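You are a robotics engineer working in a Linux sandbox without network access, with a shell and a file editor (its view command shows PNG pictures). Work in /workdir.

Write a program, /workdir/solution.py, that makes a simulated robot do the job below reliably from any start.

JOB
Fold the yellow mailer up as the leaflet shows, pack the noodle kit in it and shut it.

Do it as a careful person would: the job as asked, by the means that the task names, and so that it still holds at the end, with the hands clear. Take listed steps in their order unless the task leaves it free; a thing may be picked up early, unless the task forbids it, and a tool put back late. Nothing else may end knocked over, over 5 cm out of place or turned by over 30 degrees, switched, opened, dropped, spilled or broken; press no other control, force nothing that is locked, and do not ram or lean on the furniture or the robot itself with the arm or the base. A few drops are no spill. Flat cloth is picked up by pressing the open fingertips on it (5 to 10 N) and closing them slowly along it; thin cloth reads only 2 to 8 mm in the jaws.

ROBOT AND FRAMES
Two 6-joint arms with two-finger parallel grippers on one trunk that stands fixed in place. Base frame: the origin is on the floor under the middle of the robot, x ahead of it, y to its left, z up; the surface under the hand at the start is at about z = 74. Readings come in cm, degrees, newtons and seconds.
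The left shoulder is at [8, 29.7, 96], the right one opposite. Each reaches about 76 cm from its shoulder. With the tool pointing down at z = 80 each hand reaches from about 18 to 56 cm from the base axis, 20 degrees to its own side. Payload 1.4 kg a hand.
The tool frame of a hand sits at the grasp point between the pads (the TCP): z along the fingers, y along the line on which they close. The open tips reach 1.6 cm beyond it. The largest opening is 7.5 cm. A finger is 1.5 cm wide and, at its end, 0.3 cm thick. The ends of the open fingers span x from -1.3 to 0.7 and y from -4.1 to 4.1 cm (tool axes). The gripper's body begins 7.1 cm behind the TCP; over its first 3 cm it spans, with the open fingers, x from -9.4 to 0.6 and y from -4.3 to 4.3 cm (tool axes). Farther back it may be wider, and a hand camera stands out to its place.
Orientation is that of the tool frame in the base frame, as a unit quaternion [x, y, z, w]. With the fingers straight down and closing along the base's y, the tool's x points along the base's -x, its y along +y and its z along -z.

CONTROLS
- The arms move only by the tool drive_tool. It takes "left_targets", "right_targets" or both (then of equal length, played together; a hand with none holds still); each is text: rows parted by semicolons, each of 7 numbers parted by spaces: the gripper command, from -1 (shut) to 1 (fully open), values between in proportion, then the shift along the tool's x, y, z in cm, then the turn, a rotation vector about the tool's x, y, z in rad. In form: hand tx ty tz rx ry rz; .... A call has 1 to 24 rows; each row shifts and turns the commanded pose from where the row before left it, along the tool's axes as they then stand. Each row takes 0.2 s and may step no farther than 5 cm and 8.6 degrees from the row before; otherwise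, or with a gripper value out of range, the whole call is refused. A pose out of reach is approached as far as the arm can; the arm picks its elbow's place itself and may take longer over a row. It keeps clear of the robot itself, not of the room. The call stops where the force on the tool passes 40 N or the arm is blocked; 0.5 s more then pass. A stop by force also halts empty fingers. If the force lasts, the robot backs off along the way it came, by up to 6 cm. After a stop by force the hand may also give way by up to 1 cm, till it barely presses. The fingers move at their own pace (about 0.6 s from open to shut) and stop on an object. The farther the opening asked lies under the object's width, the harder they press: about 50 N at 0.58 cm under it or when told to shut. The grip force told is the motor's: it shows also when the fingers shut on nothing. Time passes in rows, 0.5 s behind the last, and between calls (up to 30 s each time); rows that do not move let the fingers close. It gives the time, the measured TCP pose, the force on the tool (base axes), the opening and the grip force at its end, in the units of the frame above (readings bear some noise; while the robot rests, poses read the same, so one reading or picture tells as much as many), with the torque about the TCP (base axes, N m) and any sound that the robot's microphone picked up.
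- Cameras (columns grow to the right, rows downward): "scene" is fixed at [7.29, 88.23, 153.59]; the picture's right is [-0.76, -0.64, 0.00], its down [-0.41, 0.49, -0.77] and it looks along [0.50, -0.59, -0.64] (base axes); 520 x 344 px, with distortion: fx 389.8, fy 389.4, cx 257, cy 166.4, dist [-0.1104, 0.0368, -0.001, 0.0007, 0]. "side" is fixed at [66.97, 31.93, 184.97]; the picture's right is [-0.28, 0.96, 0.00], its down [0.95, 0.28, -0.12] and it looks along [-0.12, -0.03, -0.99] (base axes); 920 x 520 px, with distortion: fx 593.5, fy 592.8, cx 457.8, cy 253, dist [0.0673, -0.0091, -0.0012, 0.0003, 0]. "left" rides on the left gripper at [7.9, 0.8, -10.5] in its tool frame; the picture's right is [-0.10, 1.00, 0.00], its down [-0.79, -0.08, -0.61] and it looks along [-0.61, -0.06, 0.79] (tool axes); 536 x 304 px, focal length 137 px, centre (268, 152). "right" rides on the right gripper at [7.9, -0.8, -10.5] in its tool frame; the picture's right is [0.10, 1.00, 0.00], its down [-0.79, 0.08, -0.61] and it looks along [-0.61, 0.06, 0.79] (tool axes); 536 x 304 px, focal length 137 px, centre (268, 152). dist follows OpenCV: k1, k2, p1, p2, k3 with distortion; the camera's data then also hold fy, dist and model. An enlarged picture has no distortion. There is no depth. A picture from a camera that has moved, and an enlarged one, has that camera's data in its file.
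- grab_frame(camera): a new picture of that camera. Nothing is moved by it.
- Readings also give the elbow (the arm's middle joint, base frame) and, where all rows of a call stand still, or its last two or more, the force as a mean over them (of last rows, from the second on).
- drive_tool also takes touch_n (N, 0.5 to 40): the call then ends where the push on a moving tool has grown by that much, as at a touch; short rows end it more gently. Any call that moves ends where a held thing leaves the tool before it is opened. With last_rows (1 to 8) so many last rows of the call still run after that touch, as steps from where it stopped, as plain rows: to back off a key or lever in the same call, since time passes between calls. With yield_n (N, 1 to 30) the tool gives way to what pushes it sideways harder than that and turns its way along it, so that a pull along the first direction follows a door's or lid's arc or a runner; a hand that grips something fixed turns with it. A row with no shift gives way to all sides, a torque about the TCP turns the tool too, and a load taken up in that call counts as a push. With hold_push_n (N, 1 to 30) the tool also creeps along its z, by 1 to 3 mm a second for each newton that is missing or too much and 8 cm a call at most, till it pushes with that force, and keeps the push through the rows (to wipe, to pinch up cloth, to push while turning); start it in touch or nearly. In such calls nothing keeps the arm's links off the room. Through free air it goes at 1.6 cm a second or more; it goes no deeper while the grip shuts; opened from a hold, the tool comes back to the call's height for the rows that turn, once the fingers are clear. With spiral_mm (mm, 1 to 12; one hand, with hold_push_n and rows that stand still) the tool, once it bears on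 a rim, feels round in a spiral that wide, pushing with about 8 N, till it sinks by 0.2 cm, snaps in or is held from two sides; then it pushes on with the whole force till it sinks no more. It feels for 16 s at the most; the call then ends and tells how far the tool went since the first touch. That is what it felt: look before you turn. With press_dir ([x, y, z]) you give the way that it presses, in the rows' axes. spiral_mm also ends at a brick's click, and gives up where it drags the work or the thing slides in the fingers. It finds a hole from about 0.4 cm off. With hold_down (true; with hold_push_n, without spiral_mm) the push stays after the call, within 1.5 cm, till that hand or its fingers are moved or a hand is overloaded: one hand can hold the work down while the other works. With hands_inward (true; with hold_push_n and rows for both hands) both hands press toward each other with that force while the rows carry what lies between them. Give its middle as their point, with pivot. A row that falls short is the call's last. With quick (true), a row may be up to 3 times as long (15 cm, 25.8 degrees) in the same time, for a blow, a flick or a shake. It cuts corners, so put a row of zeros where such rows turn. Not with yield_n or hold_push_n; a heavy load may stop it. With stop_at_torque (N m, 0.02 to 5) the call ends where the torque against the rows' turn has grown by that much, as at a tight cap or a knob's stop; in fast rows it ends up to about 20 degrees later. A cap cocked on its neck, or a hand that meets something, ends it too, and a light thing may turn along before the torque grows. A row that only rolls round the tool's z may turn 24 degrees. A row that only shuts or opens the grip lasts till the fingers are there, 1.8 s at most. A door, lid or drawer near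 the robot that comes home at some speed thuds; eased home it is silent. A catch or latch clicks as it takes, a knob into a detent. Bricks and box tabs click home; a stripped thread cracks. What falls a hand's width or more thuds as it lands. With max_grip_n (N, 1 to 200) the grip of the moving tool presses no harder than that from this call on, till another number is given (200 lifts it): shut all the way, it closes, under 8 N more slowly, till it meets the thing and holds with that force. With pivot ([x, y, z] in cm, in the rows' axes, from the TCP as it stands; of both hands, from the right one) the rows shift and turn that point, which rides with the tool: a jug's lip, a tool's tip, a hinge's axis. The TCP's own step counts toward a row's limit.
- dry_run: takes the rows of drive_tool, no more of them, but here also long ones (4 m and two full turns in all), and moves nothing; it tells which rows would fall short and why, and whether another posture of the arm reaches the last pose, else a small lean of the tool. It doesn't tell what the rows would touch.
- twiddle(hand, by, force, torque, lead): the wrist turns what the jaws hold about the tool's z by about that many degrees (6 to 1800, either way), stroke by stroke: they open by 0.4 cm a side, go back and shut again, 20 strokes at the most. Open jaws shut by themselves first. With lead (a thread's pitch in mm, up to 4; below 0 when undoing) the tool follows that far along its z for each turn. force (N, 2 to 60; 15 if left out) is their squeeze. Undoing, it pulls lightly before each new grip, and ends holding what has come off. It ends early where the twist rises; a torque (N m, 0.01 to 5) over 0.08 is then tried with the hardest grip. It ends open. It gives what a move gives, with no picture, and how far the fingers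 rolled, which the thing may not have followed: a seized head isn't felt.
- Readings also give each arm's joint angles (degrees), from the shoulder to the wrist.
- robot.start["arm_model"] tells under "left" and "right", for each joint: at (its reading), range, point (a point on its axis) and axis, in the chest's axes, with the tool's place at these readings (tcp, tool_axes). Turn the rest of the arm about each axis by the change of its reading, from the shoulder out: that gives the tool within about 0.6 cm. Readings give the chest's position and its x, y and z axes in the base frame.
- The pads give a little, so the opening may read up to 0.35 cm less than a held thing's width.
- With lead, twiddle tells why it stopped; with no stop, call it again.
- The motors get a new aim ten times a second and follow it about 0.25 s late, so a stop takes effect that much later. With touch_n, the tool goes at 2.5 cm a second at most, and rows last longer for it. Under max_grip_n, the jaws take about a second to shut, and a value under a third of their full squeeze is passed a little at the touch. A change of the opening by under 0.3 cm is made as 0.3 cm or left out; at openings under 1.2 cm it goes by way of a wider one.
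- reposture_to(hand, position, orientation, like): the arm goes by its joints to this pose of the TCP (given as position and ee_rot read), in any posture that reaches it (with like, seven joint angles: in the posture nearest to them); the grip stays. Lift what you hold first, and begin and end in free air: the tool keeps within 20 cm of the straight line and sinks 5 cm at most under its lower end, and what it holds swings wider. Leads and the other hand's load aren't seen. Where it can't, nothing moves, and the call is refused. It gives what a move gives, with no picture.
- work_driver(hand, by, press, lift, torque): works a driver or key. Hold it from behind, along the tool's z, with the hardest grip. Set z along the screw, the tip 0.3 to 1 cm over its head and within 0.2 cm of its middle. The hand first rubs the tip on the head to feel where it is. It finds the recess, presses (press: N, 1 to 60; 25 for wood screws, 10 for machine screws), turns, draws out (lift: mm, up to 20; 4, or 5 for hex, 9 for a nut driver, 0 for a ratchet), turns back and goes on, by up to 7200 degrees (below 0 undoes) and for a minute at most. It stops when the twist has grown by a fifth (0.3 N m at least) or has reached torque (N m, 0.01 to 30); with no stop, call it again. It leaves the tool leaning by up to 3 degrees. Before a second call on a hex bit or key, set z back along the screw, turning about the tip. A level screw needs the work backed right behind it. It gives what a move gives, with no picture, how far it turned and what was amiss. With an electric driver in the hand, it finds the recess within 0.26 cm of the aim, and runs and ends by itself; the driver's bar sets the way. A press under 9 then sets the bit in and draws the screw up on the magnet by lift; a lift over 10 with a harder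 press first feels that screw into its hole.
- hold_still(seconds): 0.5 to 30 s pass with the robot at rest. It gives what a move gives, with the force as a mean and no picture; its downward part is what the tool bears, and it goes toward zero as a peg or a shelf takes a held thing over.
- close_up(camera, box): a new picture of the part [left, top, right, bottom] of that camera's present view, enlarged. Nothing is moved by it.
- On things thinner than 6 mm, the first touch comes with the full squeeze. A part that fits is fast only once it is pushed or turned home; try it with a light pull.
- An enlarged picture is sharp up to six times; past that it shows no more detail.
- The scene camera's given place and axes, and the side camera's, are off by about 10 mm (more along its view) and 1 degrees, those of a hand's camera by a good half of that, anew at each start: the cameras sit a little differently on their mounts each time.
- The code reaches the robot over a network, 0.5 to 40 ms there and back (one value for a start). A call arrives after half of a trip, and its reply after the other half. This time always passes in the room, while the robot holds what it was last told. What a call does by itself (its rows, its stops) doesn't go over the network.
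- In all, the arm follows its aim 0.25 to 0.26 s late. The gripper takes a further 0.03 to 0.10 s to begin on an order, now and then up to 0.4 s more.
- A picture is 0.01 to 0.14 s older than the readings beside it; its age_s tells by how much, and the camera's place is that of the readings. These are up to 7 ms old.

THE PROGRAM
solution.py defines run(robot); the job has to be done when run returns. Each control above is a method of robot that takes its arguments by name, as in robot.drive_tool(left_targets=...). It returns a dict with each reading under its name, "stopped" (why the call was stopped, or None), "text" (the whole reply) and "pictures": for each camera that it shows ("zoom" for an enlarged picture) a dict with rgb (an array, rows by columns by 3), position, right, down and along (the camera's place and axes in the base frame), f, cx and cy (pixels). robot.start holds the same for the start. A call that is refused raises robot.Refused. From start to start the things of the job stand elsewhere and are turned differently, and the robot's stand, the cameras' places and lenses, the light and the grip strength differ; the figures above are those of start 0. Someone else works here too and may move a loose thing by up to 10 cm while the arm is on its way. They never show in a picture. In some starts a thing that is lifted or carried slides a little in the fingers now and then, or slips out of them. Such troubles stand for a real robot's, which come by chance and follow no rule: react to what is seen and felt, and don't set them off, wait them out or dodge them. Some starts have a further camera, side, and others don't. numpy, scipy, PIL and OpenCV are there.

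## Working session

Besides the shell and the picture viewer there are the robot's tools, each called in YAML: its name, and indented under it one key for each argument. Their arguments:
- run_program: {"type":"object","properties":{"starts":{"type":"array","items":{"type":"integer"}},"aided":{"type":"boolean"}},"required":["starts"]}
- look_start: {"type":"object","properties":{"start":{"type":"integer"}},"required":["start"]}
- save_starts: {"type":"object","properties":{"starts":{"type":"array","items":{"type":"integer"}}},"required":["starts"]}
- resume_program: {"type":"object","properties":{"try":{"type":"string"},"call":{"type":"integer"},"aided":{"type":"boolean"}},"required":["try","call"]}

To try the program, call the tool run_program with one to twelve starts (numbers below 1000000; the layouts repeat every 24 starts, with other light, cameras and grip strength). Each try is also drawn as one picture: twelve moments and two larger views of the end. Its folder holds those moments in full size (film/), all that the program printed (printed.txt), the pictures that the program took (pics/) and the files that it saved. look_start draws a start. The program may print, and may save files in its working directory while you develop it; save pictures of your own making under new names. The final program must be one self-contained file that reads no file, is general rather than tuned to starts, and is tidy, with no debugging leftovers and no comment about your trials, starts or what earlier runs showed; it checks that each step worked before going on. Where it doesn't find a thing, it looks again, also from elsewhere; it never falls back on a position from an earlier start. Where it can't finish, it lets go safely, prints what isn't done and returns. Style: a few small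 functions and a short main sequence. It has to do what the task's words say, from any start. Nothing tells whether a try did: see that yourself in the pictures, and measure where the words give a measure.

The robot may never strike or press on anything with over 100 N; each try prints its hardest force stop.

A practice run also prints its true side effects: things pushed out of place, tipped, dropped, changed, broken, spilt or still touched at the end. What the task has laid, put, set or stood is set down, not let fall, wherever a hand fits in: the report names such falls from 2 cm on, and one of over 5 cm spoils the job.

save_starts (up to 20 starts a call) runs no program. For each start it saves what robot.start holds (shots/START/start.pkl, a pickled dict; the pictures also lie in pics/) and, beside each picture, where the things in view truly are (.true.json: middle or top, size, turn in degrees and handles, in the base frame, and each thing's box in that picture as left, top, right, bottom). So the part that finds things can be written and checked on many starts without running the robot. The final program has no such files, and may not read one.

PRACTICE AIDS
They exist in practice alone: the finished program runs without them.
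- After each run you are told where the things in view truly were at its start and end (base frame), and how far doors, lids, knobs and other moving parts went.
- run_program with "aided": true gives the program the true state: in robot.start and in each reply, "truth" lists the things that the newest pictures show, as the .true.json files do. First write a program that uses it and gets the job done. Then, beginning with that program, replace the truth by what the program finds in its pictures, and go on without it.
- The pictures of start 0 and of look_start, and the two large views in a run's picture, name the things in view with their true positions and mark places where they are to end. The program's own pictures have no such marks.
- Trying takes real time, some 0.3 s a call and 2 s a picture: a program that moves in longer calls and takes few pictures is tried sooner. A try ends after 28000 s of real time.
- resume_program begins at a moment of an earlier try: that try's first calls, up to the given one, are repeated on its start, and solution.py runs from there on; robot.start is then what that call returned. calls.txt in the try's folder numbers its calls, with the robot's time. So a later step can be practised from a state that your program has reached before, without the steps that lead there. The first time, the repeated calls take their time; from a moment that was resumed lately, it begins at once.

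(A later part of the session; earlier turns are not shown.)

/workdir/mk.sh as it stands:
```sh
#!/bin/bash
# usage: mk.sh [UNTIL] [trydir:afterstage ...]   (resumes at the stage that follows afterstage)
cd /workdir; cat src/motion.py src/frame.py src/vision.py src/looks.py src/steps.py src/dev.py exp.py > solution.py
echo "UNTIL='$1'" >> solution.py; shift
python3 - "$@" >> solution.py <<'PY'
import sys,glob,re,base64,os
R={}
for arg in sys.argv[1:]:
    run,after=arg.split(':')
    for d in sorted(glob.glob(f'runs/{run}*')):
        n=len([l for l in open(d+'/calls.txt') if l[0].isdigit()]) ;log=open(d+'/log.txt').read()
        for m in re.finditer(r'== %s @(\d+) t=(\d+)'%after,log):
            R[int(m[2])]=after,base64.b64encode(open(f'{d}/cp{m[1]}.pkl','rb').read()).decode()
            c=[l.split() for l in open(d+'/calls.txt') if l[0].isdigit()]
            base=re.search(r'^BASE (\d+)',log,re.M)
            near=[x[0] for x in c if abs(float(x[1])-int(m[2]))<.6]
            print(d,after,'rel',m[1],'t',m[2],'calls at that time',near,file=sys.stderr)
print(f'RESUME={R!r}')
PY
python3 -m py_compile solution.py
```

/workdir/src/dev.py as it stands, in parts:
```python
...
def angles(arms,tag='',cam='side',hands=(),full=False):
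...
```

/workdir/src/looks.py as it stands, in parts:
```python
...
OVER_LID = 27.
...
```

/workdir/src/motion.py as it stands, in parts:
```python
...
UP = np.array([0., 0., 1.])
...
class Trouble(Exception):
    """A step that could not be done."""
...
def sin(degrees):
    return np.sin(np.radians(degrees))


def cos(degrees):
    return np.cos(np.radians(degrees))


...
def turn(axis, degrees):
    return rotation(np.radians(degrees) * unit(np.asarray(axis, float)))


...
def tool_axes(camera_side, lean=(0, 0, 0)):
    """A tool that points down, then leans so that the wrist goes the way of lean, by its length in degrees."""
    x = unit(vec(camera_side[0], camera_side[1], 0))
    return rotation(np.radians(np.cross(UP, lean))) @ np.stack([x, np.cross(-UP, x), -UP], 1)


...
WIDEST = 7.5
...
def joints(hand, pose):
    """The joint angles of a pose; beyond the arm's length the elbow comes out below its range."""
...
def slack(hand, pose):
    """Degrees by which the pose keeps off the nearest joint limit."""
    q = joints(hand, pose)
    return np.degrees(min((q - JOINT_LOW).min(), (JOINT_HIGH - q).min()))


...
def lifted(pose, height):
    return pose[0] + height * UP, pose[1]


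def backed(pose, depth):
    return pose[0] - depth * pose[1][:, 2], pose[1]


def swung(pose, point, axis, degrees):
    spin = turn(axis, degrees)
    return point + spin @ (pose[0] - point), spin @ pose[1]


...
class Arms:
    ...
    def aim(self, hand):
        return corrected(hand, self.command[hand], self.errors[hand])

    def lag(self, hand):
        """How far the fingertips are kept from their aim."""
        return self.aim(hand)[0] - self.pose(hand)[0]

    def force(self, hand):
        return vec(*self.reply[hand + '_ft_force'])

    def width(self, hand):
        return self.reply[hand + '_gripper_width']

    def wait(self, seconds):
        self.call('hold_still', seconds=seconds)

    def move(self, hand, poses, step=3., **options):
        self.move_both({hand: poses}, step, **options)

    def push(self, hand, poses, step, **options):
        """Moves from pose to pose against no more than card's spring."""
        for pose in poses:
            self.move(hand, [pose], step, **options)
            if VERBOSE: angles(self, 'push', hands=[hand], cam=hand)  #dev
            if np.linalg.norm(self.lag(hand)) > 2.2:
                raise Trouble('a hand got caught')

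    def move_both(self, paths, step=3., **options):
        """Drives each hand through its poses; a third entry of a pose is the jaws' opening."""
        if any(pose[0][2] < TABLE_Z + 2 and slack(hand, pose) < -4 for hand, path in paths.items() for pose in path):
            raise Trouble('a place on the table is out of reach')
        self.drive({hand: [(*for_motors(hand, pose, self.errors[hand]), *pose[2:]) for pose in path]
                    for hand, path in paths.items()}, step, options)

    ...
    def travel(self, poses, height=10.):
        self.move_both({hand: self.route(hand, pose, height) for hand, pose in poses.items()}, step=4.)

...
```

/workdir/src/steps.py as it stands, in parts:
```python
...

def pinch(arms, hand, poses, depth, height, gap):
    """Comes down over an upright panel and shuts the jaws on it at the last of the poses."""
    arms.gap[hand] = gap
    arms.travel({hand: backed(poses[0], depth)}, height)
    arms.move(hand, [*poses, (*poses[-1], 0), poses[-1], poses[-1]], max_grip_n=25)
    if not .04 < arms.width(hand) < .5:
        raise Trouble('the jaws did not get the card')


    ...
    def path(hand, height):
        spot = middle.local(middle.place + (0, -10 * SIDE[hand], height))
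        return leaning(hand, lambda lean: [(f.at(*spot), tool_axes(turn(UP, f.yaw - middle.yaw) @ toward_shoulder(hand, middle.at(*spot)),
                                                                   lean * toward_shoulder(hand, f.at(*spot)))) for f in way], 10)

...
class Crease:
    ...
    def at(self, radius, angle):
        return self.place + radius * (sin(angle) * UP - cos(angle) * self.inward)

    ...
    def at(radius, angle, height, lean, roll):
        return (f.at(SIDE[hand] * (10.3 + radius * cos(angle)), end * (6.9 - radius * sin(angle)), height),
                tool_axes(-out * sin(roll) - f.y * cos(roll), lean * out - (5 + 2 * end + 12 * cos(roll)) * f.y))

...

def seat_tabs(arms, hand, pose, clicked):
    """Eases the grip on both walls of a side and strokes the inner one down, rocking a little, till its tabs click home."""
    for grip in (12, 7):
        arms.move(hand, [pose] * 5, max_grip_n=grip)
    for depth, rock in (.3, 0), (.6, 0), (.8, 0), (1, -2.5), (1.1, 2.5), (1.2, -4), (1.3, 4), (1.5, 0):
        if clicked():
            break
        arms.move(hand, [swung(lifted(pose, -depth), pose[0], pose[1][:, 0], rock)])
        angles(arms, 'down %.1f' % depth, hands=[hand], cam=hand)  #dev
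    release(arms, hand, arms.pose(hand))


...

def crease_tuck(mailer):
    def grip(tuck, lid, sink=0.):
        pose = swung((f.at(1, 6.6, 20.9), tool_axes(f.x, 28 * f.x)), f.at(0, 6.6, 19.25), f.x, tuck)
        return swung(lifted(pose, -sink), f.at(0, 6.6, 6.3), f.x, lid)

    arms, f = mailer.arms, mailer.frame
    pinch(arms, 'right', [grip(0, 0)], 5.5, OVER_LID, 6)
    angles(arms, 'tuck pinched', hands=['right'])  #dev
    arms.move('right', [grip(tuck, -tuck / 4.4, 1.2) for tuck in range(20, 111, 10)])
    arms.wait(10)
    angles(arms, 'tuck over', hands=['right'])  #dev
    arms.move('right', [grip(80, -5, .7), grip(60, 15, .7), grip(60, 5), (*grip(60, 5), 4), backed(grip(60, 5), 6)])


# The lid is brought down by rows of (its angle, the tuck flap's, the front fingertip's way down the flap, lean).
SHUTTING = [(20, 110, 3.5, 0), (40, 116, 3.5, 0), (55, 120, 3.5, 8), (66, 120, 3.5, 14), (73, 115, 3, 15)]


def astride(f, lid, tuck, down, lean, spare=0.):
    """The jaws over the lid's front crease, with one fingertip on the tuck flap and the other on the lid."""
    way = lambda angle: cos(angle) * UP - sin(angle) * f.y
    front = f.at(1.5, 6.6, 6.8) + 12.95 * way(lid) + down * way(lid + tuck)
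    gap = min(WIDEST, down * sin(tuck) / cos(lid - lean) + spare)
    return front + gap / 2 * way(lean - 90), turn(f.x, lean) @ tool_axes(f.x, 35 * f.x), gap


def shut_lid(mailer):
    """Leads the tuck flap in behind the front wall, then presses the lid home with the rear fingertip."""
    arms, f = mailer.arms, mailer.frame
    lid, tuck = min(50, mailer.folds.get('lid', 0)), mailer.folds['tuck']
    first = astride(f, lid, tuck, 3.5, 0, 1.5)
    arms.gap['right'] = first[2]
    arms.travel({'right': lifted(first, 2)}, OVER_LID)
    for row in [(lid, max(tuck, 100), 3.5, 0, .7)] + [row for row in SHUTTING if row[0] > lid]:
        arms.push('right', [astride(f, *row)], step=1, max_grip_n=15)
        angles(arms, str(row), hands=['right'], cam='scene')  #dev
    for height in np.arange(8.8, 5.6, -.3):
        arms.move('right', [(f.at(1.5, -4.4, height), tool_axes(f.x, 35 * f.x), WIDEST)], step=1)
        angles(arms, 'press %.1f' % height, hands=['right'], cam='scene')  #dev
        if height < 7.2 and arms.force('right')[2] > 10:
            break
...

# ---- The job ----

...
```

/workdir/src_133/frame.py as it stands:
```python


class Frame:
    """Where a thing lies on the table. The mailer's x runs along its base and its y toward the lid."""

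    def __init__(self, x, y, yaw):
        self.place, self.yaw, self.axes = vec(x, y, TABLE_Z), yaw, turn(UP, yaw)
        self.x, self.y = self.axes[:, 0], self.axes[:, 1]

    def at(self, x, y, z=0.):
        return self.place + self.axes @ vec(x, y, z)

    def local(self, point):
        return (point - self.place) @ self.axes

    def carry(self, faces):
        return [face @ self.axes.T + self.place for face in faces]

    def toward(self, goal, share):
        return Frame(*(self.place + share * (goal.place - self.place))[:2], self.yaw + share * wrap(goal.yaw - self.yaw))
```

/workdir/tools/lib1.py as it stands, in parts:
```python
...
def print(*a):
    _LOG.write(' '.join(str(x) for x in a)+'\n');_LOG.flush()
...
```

```bash
cd /workdir; for s in 9 10 11; do echo "### $s"; grep -E '==|!#|posture|\| r' runs/140_start$s/log.txt | grep -vE 'press [0-9]|down [01]|^#[0-9]+ \(' | sed -E 's/: .*\| r/ r/' | cut -c1-150 | grep -vE 'heard: click' | head -60; done | cut -c1-130 | awk 'NR<=125'
```

```text
### 9
== calibrated @58 t=115
#70 kit gripped r(44.4 10.3 1.4) lag(-0.1 -0.0 -0.1) F(-1 -1 1) w5.64
#101 drawn r(46.0 26.2 3.8) lag(0.2 -2.0 -1.8) F(-1 4 4)
#109 kit gripped r(44.9 31.0 1.5) lag(-0.0 -0.1 -0.2) F(0 -1 -0) w5.60
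== aside @115 t=261
#131 dragged r(13.6 1.2 0.2) lag(-0.3 -0.5 -0.4) F(3 -1 2)
#147 dragged r(10.9 1.1 0.1) lag(-0.0 1.6 -0.5) F(0 -4 5)
#164 dragged r(6.7 -7.1 0.1) lag(1.1 1.1 -0.5) F(-5 -3 7)
#181 dragged r(3.4 -9.4 0.1) lag(1.5 0.3 -0.5) F(-4 1 7)
#198 dragged r(1.4 -10.0 0.1) lag(1.3 0.1 -0.5) F(-5 -1 7)
#221 pried 45 3 2.5 table -0.00 r(3.1 -8.6 13.8) lag(0.0 2.2 -0.3) F(-2 -7 4)
#226 under r(3.7 -9.5 1.6) lag(-0.0 -0.1 -0.4) F(1 -0 2)
#236 swept r(3.6 -9.1 3.1) lag(-0.1 0.4 0.6) F(0 -3 -3)
== raise @243 t=459
  !#274  the right forearm leant on something, up to 6 N
== back @279 t=533
#288 under r(3.6 -11.2 1.5) lag(-0.3 -0.0 -0.3) F(1 -2 0)
#292 swept r(3.6 -5.0 3.7) lag(-0.2 0.3 0.2) F(-1 -4 0)
#300 over 146 tip 141 r(3.5 -3.7 2.8) lag(-0.4 -0.0 -0.4) F(0 -2 3)
== front @307 t=601
#328 ear r(6.7 -4.1 2.1) lag(0.1 -0.5 -0.2) F(2 1 -1)
#343 ear r(6.4 5.1 2.3) lag(0.2 -0.1 -0.4) F(0 -1 1)
== right ears @350 t=693
== left ears @392 t=778
== left up @416 t=819
#426 under r(21.8 -1.5 1.5) lag(0.0 -0.1 -0.3) F(2 0 -2)
#433 swept r(11.8 -1.2 5.3) lag(0.1 -0.2 -0.4) F(1 -1 0)
== right up @440 t=858
== left side @486 t=925
#495 wing held r(13.4 6.7 13.9) lag(0.1 -0.2 -0.4) F(-0 0 0) w0.14
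#497 wing back r(13.2 7.5 14.0) lag(0.1 -0.3 -0.5) F(-0 -2 -0) w0.14
#499 stood r(17.8 7.3 18.1) lag(-0.1 -0.2 -0.4) F(0 -2 0) w4.04
#506 swept r(11.6 -1.8 5.4) lag(-0.0 -0.3 -0.3) F(3 -0 -0)
#515 shut r(10.5 -1.9 3.1) lag(0.2 -0.5 -0.7) F(-2 1 8) w0.66
== right side @531 t=989
#538 kit gripped r(25.2 24.1 1.1) lag(0.2 -0.2 0.2) F(-0 2 1) w5.64
#547 kit over r(0.3 -0.4 3.6) lag(0.0 -0.0 -0.8) F(-0 0 -1) w5.62
#550 kit in r(0.5 -0.0 12.9) lag(-0.2 -0.4 -0.6) F(0 -0 -1) w7.50
== pack @558 t=1036
#561 wings pinched r(13.5 6.6 13.8) lag(-0.3 -0.3 -0.3) F(-1 0 -0) w0.14
#564 wings in r(9.1 3.3 13.8) lag(-0.5 -0.4 -0.6) F(-0 -1 0) w0.16
== wings @569 t=1060
#579 pressed r(6.9 6.0 13.8) lag(-0.5 -0.3 -0.4) F(1 -1 -0) w2.00
== right wing @585 t=1096
== left wing @601 t=1131
#604 tuck pinched r(1.4 6.9 21.9) lag(-0.6 -0.3 -1.0) F(-1 2 3) w0.14
#607 tuck over r(1.6 7.1 19.0) lag(-0.5 -0.4 -1.9) F(1 -1 4) w0.16
== tuck @612 t=1163
### 10
== calibrated @57 t=114
#77 drawn r(15.7 27.0 3.7) lag(0.8 -1.8 -1.7) F(-2 3 4)
#85 kit gripped r(18.5 31.5 1.3) lag(-0.1 0.0 0.0) F(0 -0 0) w5.60
== aside @91 t=199
#107 dragged r(10.2 3.6 0.0) lag(-1.1 2.2 -0.4) F(1 -3 8)
#123 dragged r(10.1 -1.7 0.0) lag(0.3 2.4 -0.5) F(-0 -1 12)
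#139 dragged r(6.4 -8.1 0.0) lag(0.1 0.4 -0.5) F(1 0 10)
#156 dragged r(2.0 -10.1 0.1) lag(2.1 1.0 -0.5) F(-3 -2 9)
#181 pried 45 3 2.5 table -0.10 r(3.1 -9.1 13.5) lag(0.1 2.6 -0.1) F(-1 -7 4)
#186 under r(3.7 -9.9 1.3) lag(-0.1 0.1 -0.1) F(1 0 1)
#197 swept r(3.7 -9.3 3.0) lag(0.0 0.6 0.8) F(1 -4 -4)
#226 pried 60 8 2.8 table -0.12 r(3.1 -6.7 13.4) lag(-0.1 0.5 -0.1) F(-1 -2 -0)
#236 pried 75 5 2.2 table -0.08 r(2.9 -7.0 13.6) lag(0.1 0.5 -0.2) F(-1 -2 -1)
#247 pried 45 3 2.5 table -0.11 r(3.0 -6.7 13.5) lag(0.0 0.4 -0.2) F(-1 -2 -1)
#258 pried 60 8 2.8 table -0.09 r(2.9 -6.4 13.6) lag(0.1 0.4 -0.2) F(-1 -3 -1)
== raise @267 t=470
== back @304 t=545
#313 under r(3.5 -11.6 1.5) lag(0.1 0.2 -0.3) F(0 0 1)
#317 swept r(3.7 -5.4 3.6) lag(-0.1 0.5 0.3) F(-0 -3 -0)
#326 over 148 tip 142 r(3.7 -3.7 2.4) lag(-0.1 0.5 -0.1) F(0 -4 4)
== front @333 t=614
#354 ear r(7.3 -4.2 1.8) lag(-0.4 -0.4 0.1) F(4 2 0)
#369 ear r(6.8 5.0 2.2) lag(0.0 -0.0 -0.3) F(1 -1 0)
== right ears @376 t=706
== left ears @418 t=791
== left up @442 t=831
#452 under r(22.1 -1.5 1.1) lag(-0.2 0.0 0.1) F(-0 -1 -0)
#459 swept r(12.0 -1.3 4.9) lag(-0.1 0.0 0.1) F(1 -1 -0)
== right up @466 t=871
== left side @509 t=935
#518 wing held r(13.6 7.0 13.4) lag(-0.2 -0.1 0.1) F(-0 2 0) w0.14
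#520 wing back r(13.4 7.9 13.5) lag(-0.1 -0.2 -0.0) F(0 -2 0) w0.14
#522 stood r(17.9 7.3 17.6) lag(-0.1 0.2 0.0) F(-1 1 0) w4.04
#529 swept r(12.0 -1.8 4.9) lag(-0.3 -0.0 0.2) F(0 -0 -1)
#538 shut r(10.5 -1.8 2.8) lag(0.1 -0.2 -0.3) F(-2 1 8) w0.60
== right side @553 t=1000
#560 kit gripped r(24.6 24.9 1.6) lag(-0.1 0.2 -0.3) F(-0 -0 2) w5.59
#569 kit over r(0.8 -0.9 3.1) lag(-0.6 0.6 0.1) F(-0 -1 -1) w5.59
#572 kit in r(0.2 0.1 12.5) lag(-0.1 0.3 0.2) F(-0 -1 0) w7.50
== pack @580 t=1048
#583 wings pinched r(13.5 6.7 13.7) lag(-0.0 0.2 -0.2) F(1 -1 1) w0.14
#586 wings in r(9.2 3.2 13.5) lag(-0.1 -0.0 -0.3) F(0 -1 2) w0.14
== wings @591 t=1072
#601 pressed r(9.7 4.5 12.7) lag(-1.6 -0.2 0.7) F(7 -1 0) w2.01
#617 pressed r(7.0 5.8 13.3) lag(-0.4 0.1 0.1) F(3 -0 1) w1.85
== right wing @623 t=1144
== left wing @639 t=1179
#642 tuck pinched r(1.2 6.2 20.8) lag(-0.2 0.6 0.1) F(-1 0 0) w0.14
#645 tuck over r(1.3 9.5 18.6) lag(-0.1 0.5 -1.5) F(1 -0 4) w0.14
== tuck @650 t=1211
### 11
== calibrated @58 t=117
#66 kit gripped r(25.8 31.9 1.4) lag(0.1 -0.1 -0.1) F(-0 -1 1) w5.60
== aside @72 t=168
#88 dragged r(8.6 7.4 0.5) lag(1.9 0.2 -1.2) F(-1 0 6)
#106 dragged r(10.4 5.3 0.1) lag(1.9 0.1 -0.5) F(-6 -2 10)
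#123 dragged r(10.3 1.6 0.0) lag(-0.3 1.6 -0.5) F(-1 -1 11)
#139 dragged r(9.9 -2.2 0.0) lag(0.7 1.9 -0.5) F(-2 -1 12)
#156 dragged r(6.1 -7.7 0.0) lag(0.9 0.8 -0.6) F(-0 -0 11)
#173 dragged r(2.9 -9.6 0.0) lag(1.6 0.6 -0.5) F(-1 0 10)
#190 dragged r(1.8 -9.9 0.0) lag(1.7 0.5 -0.5) F(-4 -1 8)
#213 pried 45 3 2.5 table -0.13 r(2.8 -9.1 13.5) lag(0.1 2.5 -0.1) F(-1 -7 5)
#218 under r(3.4 -9.9 1.5) lag(0.0 0.0 -0.3) F(1 -0 1)
#227 swept r(3.4 -9.3 3.1) lag(-0.1 0.5 0.7) F(0 -3 -2)
== raise @234 t=426
== back @271 t=502
#280 under r(2.8 -12.1 1.4) lag(0.2 0.2 -0.2) F(-1 -1 0)
#284 swept r(3.0 -5.9 3.6) lag(-0.1 0.5 0.3) F(2 -3 0)
#298 over 158 tip 151 r(3.0 -4.7 2.3) lag(-0.7 -0.2 -0.7) F(0 -1 5)
== front @305 t=576
#326 ear r(7.1 -4.6 2.1) lag(-0.2 -0.2 -0.2) F(2 0 1)
#341 ear r(7.1 4.7 2.2) lag(-0.2 0.1 -0.3) F(0 -1 -0)
== right ears @348 t=669
== left ears @390 t=755
== left up @414 t=797
```

```bash
cd /workdir; cp -r src src_140; cat src/motion.py src/frame.py src/vision.py src/looks.py src/steps.py > /tmp/lib.py; cat > /tmp/t1.py <<'E'
exec(open('/tmp/lib.py').read())
np.set_printoptions(precision=0,suppress=True,linewidth=200)
for x,yaw in (42,-90),(44.5,-94),(47,-86):
    f=Frame(x,0,yaw);print(x,yaw)
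    for lid,tuck,sp in (0,60,1.5),(0,100,.7),(15,110,0),(30,120,0),(45,120,0),(60,120,0),(68,120,0),(75,115,0):
        for lean in max(0,lid-30),:
            p=astride(f,lid,tuck,3.5,lean,sp);print('  ',lid,tuck,lean,round(slack('right',p)),np.degrees(joints('right',p)),f.local(p[0]).round(1).tolist(),round(p[2],1))
E
python3 /tmp/t1.py; awk '/== wings/{p=1} /== right wing/{p=0} p' runs/140_start10/log.txt | cut -c1-170; awk '/== raise/{p=1} /== front/{p=0} p' runs/140_start9/log.txt | cut -c1-170
```

```text
42 -90
   0 60 0 17 [ 27.  43.  50.  69. -31. -58.] [1.5, 5.8, 21.5] 4.5
   0 100 0 26 [ 28.  40.  60.  62. -31. -57.] [1.5, 5.2, 19.1] 4.1
   15 110 0 36 [ 30.  33.  77.  52. -30. -55.] [1.5, 2.1, 17.3] 3.4
   30 120 0 44 [ 31.  29.  87.  44. -29. -54.] [1.5, 0.1, 15.0] 3.5
   45 120 15 63 [ 36.  18. 112.  18. -20. -53.] [1.5, -1.8, 13.0] 3.5
   60 120 30 44 [ 42.  14. 131.  -9.  -9. -54.] [1.5, -3.1, 10.7] 3.5
   68 120 38 36 [ 45.  16. 139. -25.  -3. -56.] [1.5, -3.5, 9.3] 3.5
   75 115 45 30 [ 48.  20. 145. -40.   2. -58.] [1.5, -4.0, 8.0] 3.7
44.5 -94
   0 60 0 7 [ 26.  49.  40.  72. -30. -55.] [1.5, 5.8, 21.5] 4.5
   0 100 0 20 [ 26.  45.  53.  63. -30. -55.] [1.5, 5.2, 19.1] 4.1
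   15 110 0 36 [ 28.  36.  71.  52. -29. -52.] [1.5, 2.1, 17.3] 3.4
   30 120 0 44 [ 30.  33.  82.  44. -29. -51.] [1.5, 0.1, 15.0] 3.5
   45 120 15 68 [ 35.  21. 107.  18. -18. -50.] [1.5, -1.8, 13.0] 3.5
   60 120 30 49 [ 41.  17. 126.  -8.  -7. -52.] [1.5, -3.1, 10.7] 3.5
   68 120 38 41 [ 44.  19. 134. -23.  -1. -54.] [1.5, -3.5, 9.3] 3.5
   75 115 45 35 [ 47.  23. 140. -37.   5. -57.] [1.5, -4.0, 8.0] 3.7
47 -86
   0 60 0 -19 [ 25.  64.  14.  89. -32. -65.] [1.5, 5.8, 21.5] 4.5
   0 100 0 -19 [ 25.  66.  14.  86. -32. -65.] [1.5, 5.2, 19.1] 4.1
   15 110 0 17 [ 27.  48.  50.  67. -32. -63.] [1.5, 2.1, 17.3] 3.4
   30 120 0 32 [ 27.  43.  65.  56. -32. -62.] [1.5, 0.1, 15.0] 3.5
   45 120 15 57 [ 31.  27.  98.  25. -25. -61.] [1.5, -1.8, 13.0] 3.5
   60 120 30 54 [ 35.  21. 121.  -4. -16. -62.] [1.5, -3.1, 10.7] 3.5
   68 120 38 45 [ 37.  22. 130. -20. -12. -64.] [1.5, -3.5, 9.3] 3.5
   75 115 45 38 [ 39.  25. 137. -36.  -8. -66.] [1.5, -4.0, 8.0] 3.7
== wings @591 t=1072
#597 LOOK 1.16 (41.7 -0.1 -91) err(0.1 -0.1 0.1) Lri=83/88 RFea=85/90?
#601 pressed: M(42.3 1.1 -85 1) Lwi=55 Rwi=101 li=7  | r(9.7 4.5 12.7) lag(-1.6 -0.2 0.7) F(7 -1 0) w2.01
#607 LOOK 1.09 (42.2 0.9 -87) err(0.2 -0.0 -0.4) Lri=83/88 RFea=85/90? Rwi=59/59
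#613 LOOK 1.16 (42.1 0.3 -89) err(0.1 -0.0 0.2) Lri=83/88 RFea=85/90?
#617 pressed: M(42.0 0.4 -89 0) Rwi=152 li=1 tu=-3  | r(7.0 5.8 13.3) lag(-0.4 0.1 0.1) F(3 -0 1) w1.85
#623 LOOK 1.06 (42.2 0.3 -89) err(0.2 -0.1 0.4) Lri=83/88 RFea=85/90? Rri=83/88 Rwi=90/90
== raise @243 t=459
touch right 0.22
#255 under: M(40.3 1.1 0 0) fr=18  | l(0.1 29.4 1.1) lag(-0.0 0.3 0.1) F(1 1 -1)
#266 swept: ba=129  | l(0.1 4.0 4.0) lag(-0.1 0.3 -0.2) F(-0 2 1)
#273 over 144 tip 142: LBea=-24 RBea=-24 ba=148 li=-5  | l(0.0 2.9 2.9) lag(-0.1 0.2 -0.3) F(-1 3 7)
  !#274  the right forearm leant on something, up to 6 N
#279 LOOK 0.94 (40.2 1.0 360) err(-0.0 0.1 -0.2) ba=84/87 LBea=-10/-11 li=5/1 RBea=-10/-11
== back @279 t=533
touch left 0.85
#288 under: LBea=-11 RBea=-11 ba=87 fr=27 li=1  | r(3.6 -11.2 1.5) lag(-0.3 -0.0 -0.3) F(1 -2 0)
#292 swept: fr=118  | r(3.6 -5.0 3.7) lag(-0.2 0.3 0.2) F(-1 -4 0)
#300 over 146 tip 141: M(40.3 1.5 3 0) LFea=-4 RFea=-4 fr=140  | r(3.5 -3.7 2.8) lag(-0.4 -0.0 -0.4) F(0 -2 3)
#307 LOOK 1.07 (40.2 1.6 363) err(-0.1 0.1 0.1) fr=80/83 li=5/1
```

```bash
cd /workdir; cat tools/ed.py; python3 - <<'E'
import sys;sys.path.insert(0,'tools')
p='src/steps.py';s=open(p).read()
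a=s.index('def crease_tuck');b=s.index('# ---- The job')
s=s[:a]+'''def crease_tuck(mailer):
    def grip(tuck, lid, sink=0.):
        pose = swung((f.at(1, 6.6, 20.9), tool_axes(f.x, 28 * f.x)), f.at(0, 6.6, 19.25), f.x, tuck)
        tip, axes = swung(lifted(pose, -sink), f.at(0, 6.6, 6.3), f.x, lid)
        return tip + trailing, axes

    arms, f, trailing = mailer.arms, mailer.frame, 0
    arms.gap['right'] = 6
    arms.travel({'right': backed(grip(15, 0), 5.5)}, OVER_LID)
    arms.move('right', [backed(grip(15, 0), 1)])
    trailing = arms.lag('right')
    shut_on_card(arms, 'right', [grip(15, 0)])
    angles(arms, 'tuck pinched', hands=['right'])  #dev
    arms.move('right', [grip(tuck, -tuck / 4.4, 1.2) for tuck in range(30, 111, 10)])
    arms.wait(10)
    angles(arms, 'tuck over', hands=['right'])  #dev
    arms.move('right', [grip(80, -5, .7), grip(60, 15, .7), grip(60, 5), (*grip(60, 5), 4), backed(grip(60, 5), 6)])


def shut_lid(mailer):
    """Takes the lid's front crease between the fingertips, leads the tuck flap in behind the front wall,
    then presses the lid home with the rear fingertip."""
    def way(angle):
        return cos(angle) * UP - sin(angle) * f.y

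    def astride(lid, tuck, spare=0.):
        lean = max(0, lid - 30)
        front = hinge + 12.95 * way(lid) + 3.5 * way(lid + tuck)
        gap = 3.5 * sin(tuck) / cos(lid - lean) + spare
        return front + gap / 2 * way(lean - 90), turn(f.x, lean) @ tool_axes(f.x, 35 * f.x), gap

    def on_lid(lid, lean=0, gap=WIDEST):
        return hinge + 9.2 * way(lid) - gap / 2 * way(lean - 90), turn(f.x, lean) @ tool_axes(f.x, 35 * f.x), gap

    arms, f = mailer.arms, mailer.frame
    hinge, lid, tuck = f.at(1.5, 6.6, 6.8), mailer.folds.get('lid', 0), mailer.folds['tuck']
    first = astride(lid, tuck, 1.5)
    arms.gap['right'] = first[2]
    arms.travel({'right': backed(first, 2)}, OVER_LID)
    rows = [(lid, tuck, 1.5), (min(lid, 55), max(tuck, 100), .7), (np.clip(lid, 15, 55), 112)]
    for row in rows + [(angle, 120) for angle in (30, 45, 55, 62, 69) if angle >= min(lid, 55)] + [(75, 115)]:
        arms.follow('right', [astride(*row)], step=1, max_grip_n=15)
        angles(arms, str(np.round(row)), hands=['right'], cam='scene')  #dev
    arms.follow('right', [on_lid(76, 25, 4.8), on_lid(78)], step=1)
    angles(arms, 'opened', hands=['right'], cam='scene')  #dev
    trailing = arms.lag('right')
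    for lid in range(82, 101, 2):
        tip, axes, _ = on_lid(lid)
        arms.move('right', [(tip + trailing, axes)], step=1)
        angles(arms, 'press %d' % lid, hands=['right'], cam='scene')  #dev
        if lid > 86 and arms.force('right')[2] > 10:
            break
    arms.wait(20)
    arms.move('right', [lifted(arms.aim('right'), 8)], step=1.5)


'''+s[b:]
s=s.replace('''def pinch(arms, hand, poses, depth, height, gap):
    """Comes down over an upright panel and shuts the jaws on it at the last of the poses."""
    arms.gap[hand] = gap
    arms.travel({hand: backed(poses[0], depth)}, height)
    arms.move(hand, [*poses, (*poses[-1], 0), poses[-1], poses[-1]], max_grip_n=25)
    if not .04 < arms.width(hand) < .5:
        raise Trouble('the jaws did not get the card')
''','''def shut_on_card(arms, hand, poses):
    arms.move(hand, [*poses, (*poses[-1], 0), poses[-1], poses[-1]], max_grip_n=25)
    if not .04 < arms.width(hand) < .5:
        raise Trouble('the jaws did not get the card')


def pinch(arms, hand, poses, depth, height, gap):
    """Comes down over an upright panel and shuts the jaws on it at the last of the poses."""
    arms.gap[hand] = gap
    arms.travel({hand: backed(poses[0], depth)}, height)
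    shut_on_card(arms, hand, poses)
''')
s=s.replace('''    for grip in (12, 7):
        arms.move(hand, [pose] * 5, max_grip_n=grip)
    for depth, rock in (.3, 0), (.6, 0), (.8, 0), (1, -2.5), (1.1, 2.5), (1.2, -4), (1.3, 4), (1.5, 0):
        if clicked():
            break
        arms.move(hand, [swung(lifted(pose, -depth), pose[0], pose[1][:, 0], rock)])
''','''    for grip in (12, 7):
        arms.move(hand, [pose] * 5, max_grip_n=grip)
    for depth, rock, grip in STROKES:
        if clicked():
            break
        arms.move(hand, [swung(lifted(pose, -depth), pose[0], pose[1][:, 0], rock)] * 2, max_grip_n=grip)
''')
s=s.replace('''def seat_tabs(''','''# The inner wall is stroked down by rows of (depth, rocking angle, grip).
STROKES = [(.3, 0, 7), (.6, 0, 7), (.8, 0, 7), (1, -2.5, 7), (1.1, 2.5, 7), (1.2, -4, 7), (1.3, 4, 7),
           (1.5, 0, 12), (1.7, -2.5, 12), (1.8, 2.5, 12), (2, 0, 17), (2.1, -2.5, 17), (2.2, 2.5, 17)]


def seat_tabs(''')
open(p,'w').write(s)
p='src/motion.py';s=open(p).read()
s=s.replace('''    def move_both(self''','''    def follow(self, hand, poses, step, **options):
        """Pushes so, but aims beyond each pose by as much as the soft arm trailed at the one before."""
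        for pose in poses:
            self.push(hand, [(pose[0] + np.clip(self.lag(hand), -1.3, 1.3), *pose[1:])], step, **options)

    def move_both(self''')
open(p,'w').write(s)
E
./mk.sh shut '140_start9:left wing' '140_start10:left wing' '140_start11:left wing' '140_start6:left side'
```

```text
def sub(path,a,b):
    path='/workdir/src/'+path+'.py' if '.' not in path else path
    s=open(path).read();assert s.count(a)==1,(path,s.count(a),a);open(path,'w').write(s.replace(a,b))
def between(path,a,b,new):
    path='/workdir/src/'+path+'.py' if '.' not in path else path
    s=open(path).read();i=s.index(a);j=s.index(b,i) if b else len(s);open(path,'w').write(s[:i]+new+s[j:])runs/140_start9 left wing rel 601 t 1131 calls at that time ['598', '599', '600', '601']
runs/140_start10 left wing rel 639 t 1179 calls at that time ['636', '637', '638', '639']
runs/140_start11 left wing rel 602 t 1119 calls at that time ['599', '600', '601', '602']
runs/140_start6 left side rel 430 t 819 calls at that time ['427', '428', '429', '430']
```

resume_program:
  try: "140_start9"
  call: 601
  aided: true

```text
start 9: the program ran to its end; ended at 1212 s after 56 calls; force stops 0; side effects: none; picture: runs/141_start9/film.png
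truly, at the start (base frame, cm): yellow mailer middle [35.9, 21.6, 74.1], turned -93.0 degrees; noodle kit middle [43.6, -23.1, 75.9], turned 57.0 degrees; yellow mailer inside top [36.3, 21.6, 74.2], turned -93.0 degrees; yellow mailer right inner wall middle [35.0, 1.3, 74.1], turned to 0.0 degrees (shut 90.0, open 0.0); yellow mailer left outer wall middle [36.5, 35.3, 74.1], turned to 0.0 degrees (shut 90.0, open 0.0); yellow mailer right wall top middle [35.2, 4.6, 74.1], turned to 0.0 degrees (shut 90.0, open 0.0); yellow mailer left wall top middle [36.7, 38.6, 74.1], turned to 0.0 degrees (shut 90.0, open 0.0); yellow mailer left front ear middle [27.0, 35.3, 74.1], turned to -0.0 degrees (shut 90.0, open 0.0); yellow mailer front wall middle [26.3, 22.0, 74.1], turned to 0.0 degrees (shut 90.0, open 0.0); yellow mailer left back ear middle [46.0, 34.5, 74.1], turned to 0.0 degrees (shut 90.0, open 0.0); yellow mailer back wall middle [45.6, 21.2, 74.1], turned to -0.0 degrees (shut 90.0, open 0.0); yellow mailer right outer wall middle [35.3, 7.9, 74.1], turned to 0.0 degrees (shut 90.0, open 0.0); yellow mailer left inner wall middle [36.8, 41.9, 74.1], turned to 0.0 degrees (shut 90.0, open 0.0); yellow mailer right front ear middle [25.8, 8.7, 74.1], turned to -0.0 degrees (shut 90.0, open 0.0); yellow mailer right back ear middle [44.9, 7.9, 74.1], turned to 0.0 degrees (shut 90.0, open 0.0); yellow mailer left lid wing middle [56.0, 32.8, 74.1], turned to 0.0 degrees (shut 90.0, open 0.0)
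truly, at the end (base frame, cm): yellow mailer middle [44.1, 0.3, 74.1], turned -93.0 degrees; noodle kit middle [43.3, -0.5, 76.1], turned 86.0 degrees; yellow mailer left wall top middle [44.7, 10.6, 80.3], turned to 87.5 degrees (shut 90.0, open 0.0); yellow mailer right wall top middle [43.4, -10.1, 80.3], turned to 88.4 degrees (shut 90.0, open 0.0); yellow mailer left outer wall middle [44.7, 10.8, 77.2], turned to 89.6 degrees (shut 90.0, open 0.0); yellow mailer left lid wing middle [44.6, 10.0, 77.7], turned to 89.1 degrees (shut 90.0, open 0.0); yellow mailer left inner wall middle [44.7, 10.3, 77.3], turned to 91.8 degrees (shut 90.0, open 0.0); yellow mailer right outer wall middle [43.4, -10.3, 77.2], turned to 89.6 degrees (shut 90.0, open 0.0); yellow mailer right lid wing middle [43.4, -9.5, 77.7], turned to 89.5 degrees (shut 90.0, open 0.0); yellow mailer right inner wall middle [43.5, -9.8, 77.3], turned to 90.9 degrees (shut 90.0, open 0.0); yellow mailer lid middle [44.1, 0.3, 80.1], turned to 91.5 degrees (shut 90.0, open 0.0); yellow mailer front wall middle [37.5, 0.7, 77.2], turned to 89.5 degrees (shut 90.0, open 0.0); yellow mailer tuck flap middle [37.7, 0.6, 77.1], turned to 88.1 degrees (shut 90.0, open 0.0); yellow mailer back wall middle [50.6, -0.1, 77.2], turned to 90.4 degrees (shut 90.0, open 0.0); leaflet middle [71.2, 52.9, 87.3], turned -79.0 degrees
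truly, parts that move: yellow mailer right inner wall turns from 90 (shut) to 0 (open) degrees: 0 at the start, -0.1 to 103.9 on the way, 90.9 at the end; yellow mailer left outer wall turns from 90 (shut) to 0 (open) degrees: 0 at the start, 0 to 90.6 on the way, 89.6 at the end; yellow mailer right wall top turns from 90 (shut) to 0 (open) degrees: 0 at the start, 0 to 103.2 on the way, 88.4 at the end; yellow mailer left wall top turns from 90 (shut) to 0 (open) degrees: 0 at the start, -0.1 to 102.3 on the way, 87.5 at the end; yellow mailer left front ear turns from 90 (shut) to 0 (open) degrees: -0 at the start, -4.3 to 168 on the way, 89.7 at the end; yellow mailer front wall turns from 90 (shut) to 0 (open) degrees: 0 at the start, 0 to 139.8 on the way, 89.5 at the end; yellow mailer left back ear turns from 90 (shut) to 0 (open) degrees: 0 at the start, -23.6 to 153.8 on the way, 89.6 at the end; yellow mailer back wall turns from 90 (shut) to 0 (open) degrees: -0 at the start, -0 to 147.7 on the way, 90.4 at the end
```

resume_program:
  try: "140_start10"
  call: 639
  aided: true

```text
start 10: the program ran to its end; ended at 1262 s after 58 calls; force stops 0; side effects: none; picture: runs/142_start10/film.png
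truly, at the start (base frame, cm): yellow mailer middle [37.1, 2.7, 74.1], turned -106.0 degrees; noodle kit middle [67.0, -23.2, 75.9], turned 130.0 degrees; yellow mailer inside top [37.5, 2.6, 74.2], turned -106.0 degrees; yellow mailer right inner wall middle [31.6, -16.9, 74.1], turned to 0.0 degrees (shut 90.0, open 0.0); yellow mailer right wall top middle [32.5, -13.7, 74.1], turned to 0.0 degrees (shut 90.0, open 0.0); yellow mailer right back ear middle [42.7, -12.7, 74.1], turned to 0.0 degrees (shut 90.0, open 0.0); yellow mailer right outer wall middle [33.4, -10.5, 74.1], turned to 0.0 degrees (shut 90.0, open 0.0); yellow mailer left front ear middle [31.5, 18.1, 74.1], turned to -0.0 degrees (shut 90.0, open 0.0); yellow mailer front wall middle [27.8, 5.3, 74.1], turned to 0.0 degrees (shut 90.0, open 0.0); yellow mailer left outer wall middle [40.8, 15.9, 74.1], turned to 0.0 degrees (shut 90.0, open 0.0); yellow mailer left wall top middle [41.7, 19.1, 74.1], turned to 0.0 degrees (shut 90.0, open 0.0); yellow mailer right lid wing middle [52.6, -14.3, 74.1], turned to 0.0 degrees (shut 90.0, open 0.0); yellow mailer left inner wall middle [42.6, 22.3, 74.1], turned to 0.0 degrees (shut 90.0, open 0.0); yellow mailer right front ear middle [24.3, -7.5, 74.1], turned to -0.0 degrees (shut 90.0, open 0.0); yellow mailer left back ear middle [49.9, 12.9, 74.1], turned to 0.0 degrees (shut 90.0, open 0.0); yellow mailer back wall middle [46.4, 0.1, 74.1], turned to -0.0 degrees (shut 90.0, open 0.0)
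truly, at the end (base frame, cm): yellow mailer middle [43.0, 0.4, 74.1], turned -90.0 degrees; noodle kit middle [42.1, -0.1, 76.1], turned -88.0 degrees; yellow mailer inside top [43.4, 0.4, 74.2], turned -90.0 degrees; yellow mailer left wall top middle [43.0, 10.7, 80.3], turned to 87.4 degrees (shut 90.0, open 0.0); yellow mailer right wall top middle [43.0, -10.0, 80.3], turned to 87.7 degrees (shut 90.0, open 0.0); yellow mailer left outer wall middle [43.0, 11.0, 77.2], turned to 89.6 degrees (shut 90.0, open 0.0); yellow mailer left lid wing middle [42.9, 10.1, 77.7], turned to 90.0 degrees (shut 90.0, open 0.0); yellow mailer right outer wall middle [43.0, -10.3, 77.2], turned to 89.6 degrees (shut 90.0, open 0.0); yellow mailer right lid wing middle [42.9, -9.4, 77.7], turned to 89.8 degrees (shut 90.0, open 0.0); yellow mailer right inner wall middle [43.0, -9.7, 77.3], turned to 91.6 degrees (shut 90.0, open 0.0); yellow mailer lid middle [43.1, 0.4, 80.1], turned to 91.4 degrees (shut 90.0, open 0.0); yellow mailer tuck flap middle [36.6, 0.3, 77.1], turned to 88.2 degrees (shut 90.0, open 0.0); yellow mailer front wall middle [36.4, 0.3, 77.2], turned to 89.4 degrees (shut 90.0, open 0.0); leaflet middle [78.0, 49.6, 87.3], turned -91.0 degrees
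truly, parts that move: yellow mailer right inner wall turns from 90 (shut) to 0 (open) degrees: 0 at the start, 0 to 111.7 on the way, 91.6 at the end; yellow mailer right wall top turns from 90 (shut) to 0 (open) degrees: 0 at the start, 0 to 103.5 on the way, 87.7 at the end; yellow mailer right back ear turns from 90 (shut) to 0 (open) degrees: 0 at the start, -19.2 to 151.2 on the way, 89.6 at the end; yellow mailer right outer wall turns from 90 (shut) to 0 (open) degrees: 0 at the start, 0 to 90.4 on the way, 89.6 at the end; yellow mailer left front ear turns from 90 (shut) to 0 (open) degrees: -0 at the start, -9.9 to 151.5 on the way, 89.6 at the end; yellow mailer front wall turns from 90 (shut) to 0 (open) degrees: 0 at the start, 0 to 142.8 on the way, 89.4 at the end; yellow mailer left outer wall turns from 90 (shut) to 0 (open) degrees: 0 at the start, 0 to 90.5 on the way, 89.6 at the end; yellow mailer left wall top turns from 90 (shut) to 0 (open) degrees: 0 at the start, -1 to 103.5 on the way, 87.4 at the end
```

resume_program:
  try: "140_start11"
  call: 602
  aided: true

```text
start 11: the program ran to its end; ended at 1200 s after 56 calls; force stops 0; side effects: none; picture: runs/143_start11/film.png
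truly, at the start (base frame, cm): yellow mailer middle [44.4, 31.5, 74.1], turned -133.0 degrees; noodle kit middle [50.0, -8.9, 75.9], turned 174.0 degrees; yellow mailer inside top [44.7, 31.2, 74.2], turned -133.0 degrees; yellow mailer right front ear middle [28.4, 28.2, 74.1], turned to -0.0 degrees (shut 90.0, open 0.0); yellow mailer right outer wall middle [35.1, 21.4, 74.1], turned to 0.0 degrees (shut 90.0, open 0.0); yellow mailer right wall top middle [32.8, 19.0, 74.1], turned to 0.0 degrees (shut 90.0, open 0.0); yellow mailer front wall middle [37.3, 38.1, 74.1], turned to 0.0 degrees (shut 90.0, open 0.0); yellow mailer right inner wall middle [30.6, 16.6, 74.1], turned to 0.0 degrees (shut 90.0, open 0.0); yellow mailer right back ear middle [42.3, 15.2, 74.1], turned to 0.0 degrees (shut 90.0, open 0.0); yellow mailer back wall middle [51.5, 24.8, 74.1], turned to -0.0 degrees (shut 90.0, open 0.0); yellow mailer left front ear middle [46.5, 47.7, 74.1], turned to -0.0 degrees (shut 90.0, open 0.0); yellow mailer left outer wall middle [53.8, 41.5, 74.1], turned to 0.0 degrees (shut 90.0, open 0.0); yellow mailer right lid wing middle [50.4, 9.3, 74.1], turned to 0.0 degrees (shut 90.0, open 0.0); yellow mailer left wall top middle [56.0, 43.9, 74.1], turned to 0.0 degrees (shut 90.0, open 0.0); yellow mailer lid middle [58.5, 18.3, 74.1], turned to 0.0 degrees (shut 90.0, open 0.0); yellow mailer left back ear middle [60.5, 34.7, 74.1], turned to 0.0 degrees (shut 90.0, open 0.0)
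truly, at the end (base frame, cm): yellow mailer middle [44.1, 0.1, 74.1], turned -91.0 degrees; noodle kit middle [44.0, -0.9, 76.1], turned -92.0 degrees; yellow mailer inside top [44.5, 0.1, 74.2], turned -91.0 degrees; yellow mailer left wall top middle [44.2, 10.5, 80.3], turned to 87.7 degrees (shut 90.0, open 0.0); yellow mailer right wall top middle [43.9, -10.2, 80.3], turned to 86.9 degrees (shut 90.0, open 0.0); yellow mailer left outer wall middle [44.2, 10.7, 77.2], turned to 89.6 degrees (shut 90.0, open 0.0); yellow mailer left lid wing middle [44.1, 9.9, 77.7], turned to 89.1 degrees (shut 90.0, open 0.0); yellow mailer left inner wall middle [44.2, 10.2, 77.3], turned to 91.6 degrees (shut 90.0, open 0.0); yellow mailer right outer wall middle [43.9, -10.5, 77.2], turned to 89.6 degrees (shut 90.0, open 0.0); yellow mailer right lid wing middle [43.8, -9.6, 77.7], turned to 90.2 degrees (shut 90.0, open 0.0); yellow mailer right inner wall middle [43.9, -10.0, 77.3], turned to 92.4 degrees (shut 90.0, open 0.0); yellow mailer lid middle [44.1, 0.1, 80.1], turned to 91.5 degrees (shut 90.0, open 0.0); yellow mailer tuck flap middle [37.7, 0.2, 77.1], turned to 88.1 degrees (shut 90.0, open 0.0); yellow mailer front wall middle [37.4, 0.2, 77.2], turned to 89.4 degrees (shut 90.0, open 0.0)
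truly, parts that move: yellow mailer right front ear turns from 90 (shut) to 0 (open) degrees: -0 at the start, -0 to 152.7 on the way, 89.6 at the end; yellow mailer right outer wall turns from 90 (shut) to 0 (open) degrees: 0 at the start, 0 to 90.4 on the way, 89.6 at the end; yellow mailer right wall top turns from 90 (shut) to 0 (open) degrees: 0 at the start, -0.5 to 103.3 on the way, 86.9 at the end; yellow mailer front wall turns from 90 (shut) to 0 (open) degrees: 0 at the start, 0 to 133.1 on the way, 89.4 at the end; yellow mailer right inner wall turns from 90 (shut) to 0 (open) degrees: 0 at the start, -0.2 to 115 on the way, 92.4 at the end; yellow mailer right back ear turns from 90 (shut) to 0 (open) degrees: 0 at the start, -27.2 to 152.4 on the way, 89.6 at the end; yellow mailer back wall turns from 90 (shut) to 0 (open) degrees: -0 at the start, -0 to 148.9 on the way, 91 at the end; yellow mailer left front ear turns from 90 (shut) to 0 (open) degrees: -0 at the start, -0 to 151.3 on the way, 89.6 at the end
```

resume_program:
  try: "140_start6"
  call: 430
  aided: true

```text
start 6: the program ran to its end; ended at 1116 s after 176 calls; force stops 0; side effects: none; picture: runs/144_start6/film.png
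truly, at the start (base frame, cm): yellow mailer middle [43.7, 12.8, 74.1], turned -121.0 degrees; noodle kit middle [40.1, -17.8, 75.9], turned 86.0 degrees; yellow mailer inside top [44.1, 12.6, 74.2], turned -121.0 degrees; yellow mailer front wall middle [35.5, 17.9, 74.1], turned to 0.0 degrees (shut 90.0, open 0.0); yellow mailer right front ear middle [28.7, 6.4, 74.1], turned to -0.0 degrees (shut 90.0, open 0.0); yellow mailer right outer wall middle [36.6, 1.1, 74.1], turned to 0.0 degrees (shut 90.0, open 0.0); yellow mailer right wall top middle [34.9, -1.7, 74.1], turned to 0.0 degrees (shut 90.0, open 0.0); yellow mailer right inner wall middle [33.2, -4.5, 74.1], turned to 0.0 degrees (shut 90.0, open 0.0); yellow mailer left front ear middle [42.5, 29.2, 74.1], turned to -0.0 degrees (shut 90.0, open 0.0); yellow mailer back wall middle [52.0, 7.8, 74.1], turned to -0.0 degrees (shut 90.0, open 0.0); yellow mailer right back ear middle [45.0, -3.5, 74.1], turned to 0.0 degrees (shut 90.0, open 0.0); yellow mailer left outer wall middle [50.8, 24.6, 74.1], turned to 0.0 degrees (shut 90.0, open 0.0); yellow mailer left wall top middle [52.6, 27.4, 74.1], turned to 0.0 degrees (shut 90.0, open 0.0); yellow mailer left inner wall middle [54.3, 30.2, 74.1], turned to 0.0 degrees (shut 90.0, open 0.0); yellow mailer left back ear middle [58.8, 19.3, 74.1], turned to 0.0 degrees (shut 90.0, open 0.0); yellow mailer lid middle [60.2, 2.9, 74.1], turned to 0.0 degrees (shut 90.0, open 0.0)
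truly, at the end (base frame, cm): yellow mailer middle [43.8, 0.3, 74.1], turned -89.0 degrees; noodle kit middle [43.1, 0.0, 76.1], turned 90.0 degrees; yellow mailer inside top [44.2, 0.3, 74.2], turned -89.0 degrees; yellow mailer left wall top middle [43.5, 10.7, 80.3], turned to 87.6 degrees (shut 90.0, open 0.0); yellow mailer right wall top middle [44.0, -10.0, 80.3], turned to 87.5 degrees (shut 90.0, open 0.0); yellow mailer left outer wall middle [43.5, 10.9, 77.2], turned to 89.6 degrees (shut 90.0, open 0.0); yellow mailer left lid wing middle [43.5, 10.1, 77.7], turned to 89.1 degrees (shut 90.0, open 0.0); yellow mailer right outer wall middle [44.0, -10.3, 77.2], turned to 89.6 degrees (shut 90.0, open 0.0); yellow mailer left inner wall middle [43.5, 10.4, 77.3], turned to 91.7 degrees (shut 90.0, open 0.0); yellow mailer right lid wing middle [43.9, -9.4, 77.7], turned to 89.5 degrees (shut 90.0, open 0.0); yellow mailer lid middle [43.8, 0.3, 80.1], turned to 91.4 degrees (shut 90.0, open 0.0); yellow mailer back wall middle [50.3, 0.5, 77.2], turned to 90.4 degrees (shut 90.0, open 0.0); yellow mailer tuck flap middle [37.4, 0.2, 77.1], turned to 88.1 degrees (shut 90.0, open 0.0); yellow mailer front wall middle [37.1, 0.2, 77.2], turned to 89.4 degrees (shut 90.0, open 0.0); leaflet middle [76.2, 51.9, 87.3], turned -90.0 degrees
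truly, parts that move: yellow mailer front wall turns from 90 (shut) to 0 (open) degrees: 0 at the start, 0 to 144.1 on the way, 89.4 at the end; yellow mailer right front ear turns from 90 (shut) to 0 (open) degrees: -0 at the start, -12.5 to 152.3 on the way, 89.6 at the end; yellow mailer right outer wall turns from 90 (shut) to 0 (open) degrees: 0 at the start, 0 to 90.5 on the way, 89.6 at the end; yellow mailer right wall top turns from 90 (shut) to 0 (open) degrees: 0 at the start, -0.1 to 103.2 on the way, 87.5 at the end; yellow mailer right inner wall turns from 90 (shut) to 0 (open) degrees: 0 at the start, 0 to 115.1 on the way, 91.8 at the end; yellow mailer left front ear turns from 90 (shut) to 0 (open) degrees: -0 at the start, -12.5 to 152.1 on the way, 89.6 at the end; yellow mailer back wall turns from 90 (shut) to 0 (open) degrees: -0 at the start, -0 to 149.7 on the way, 90.4 at the end; yellow mailer right back ear turns from 90 (shut) to 0 (open) degrees: 0 at the start, -27.7 to 156.9 on the way, 89.6 at the end
```

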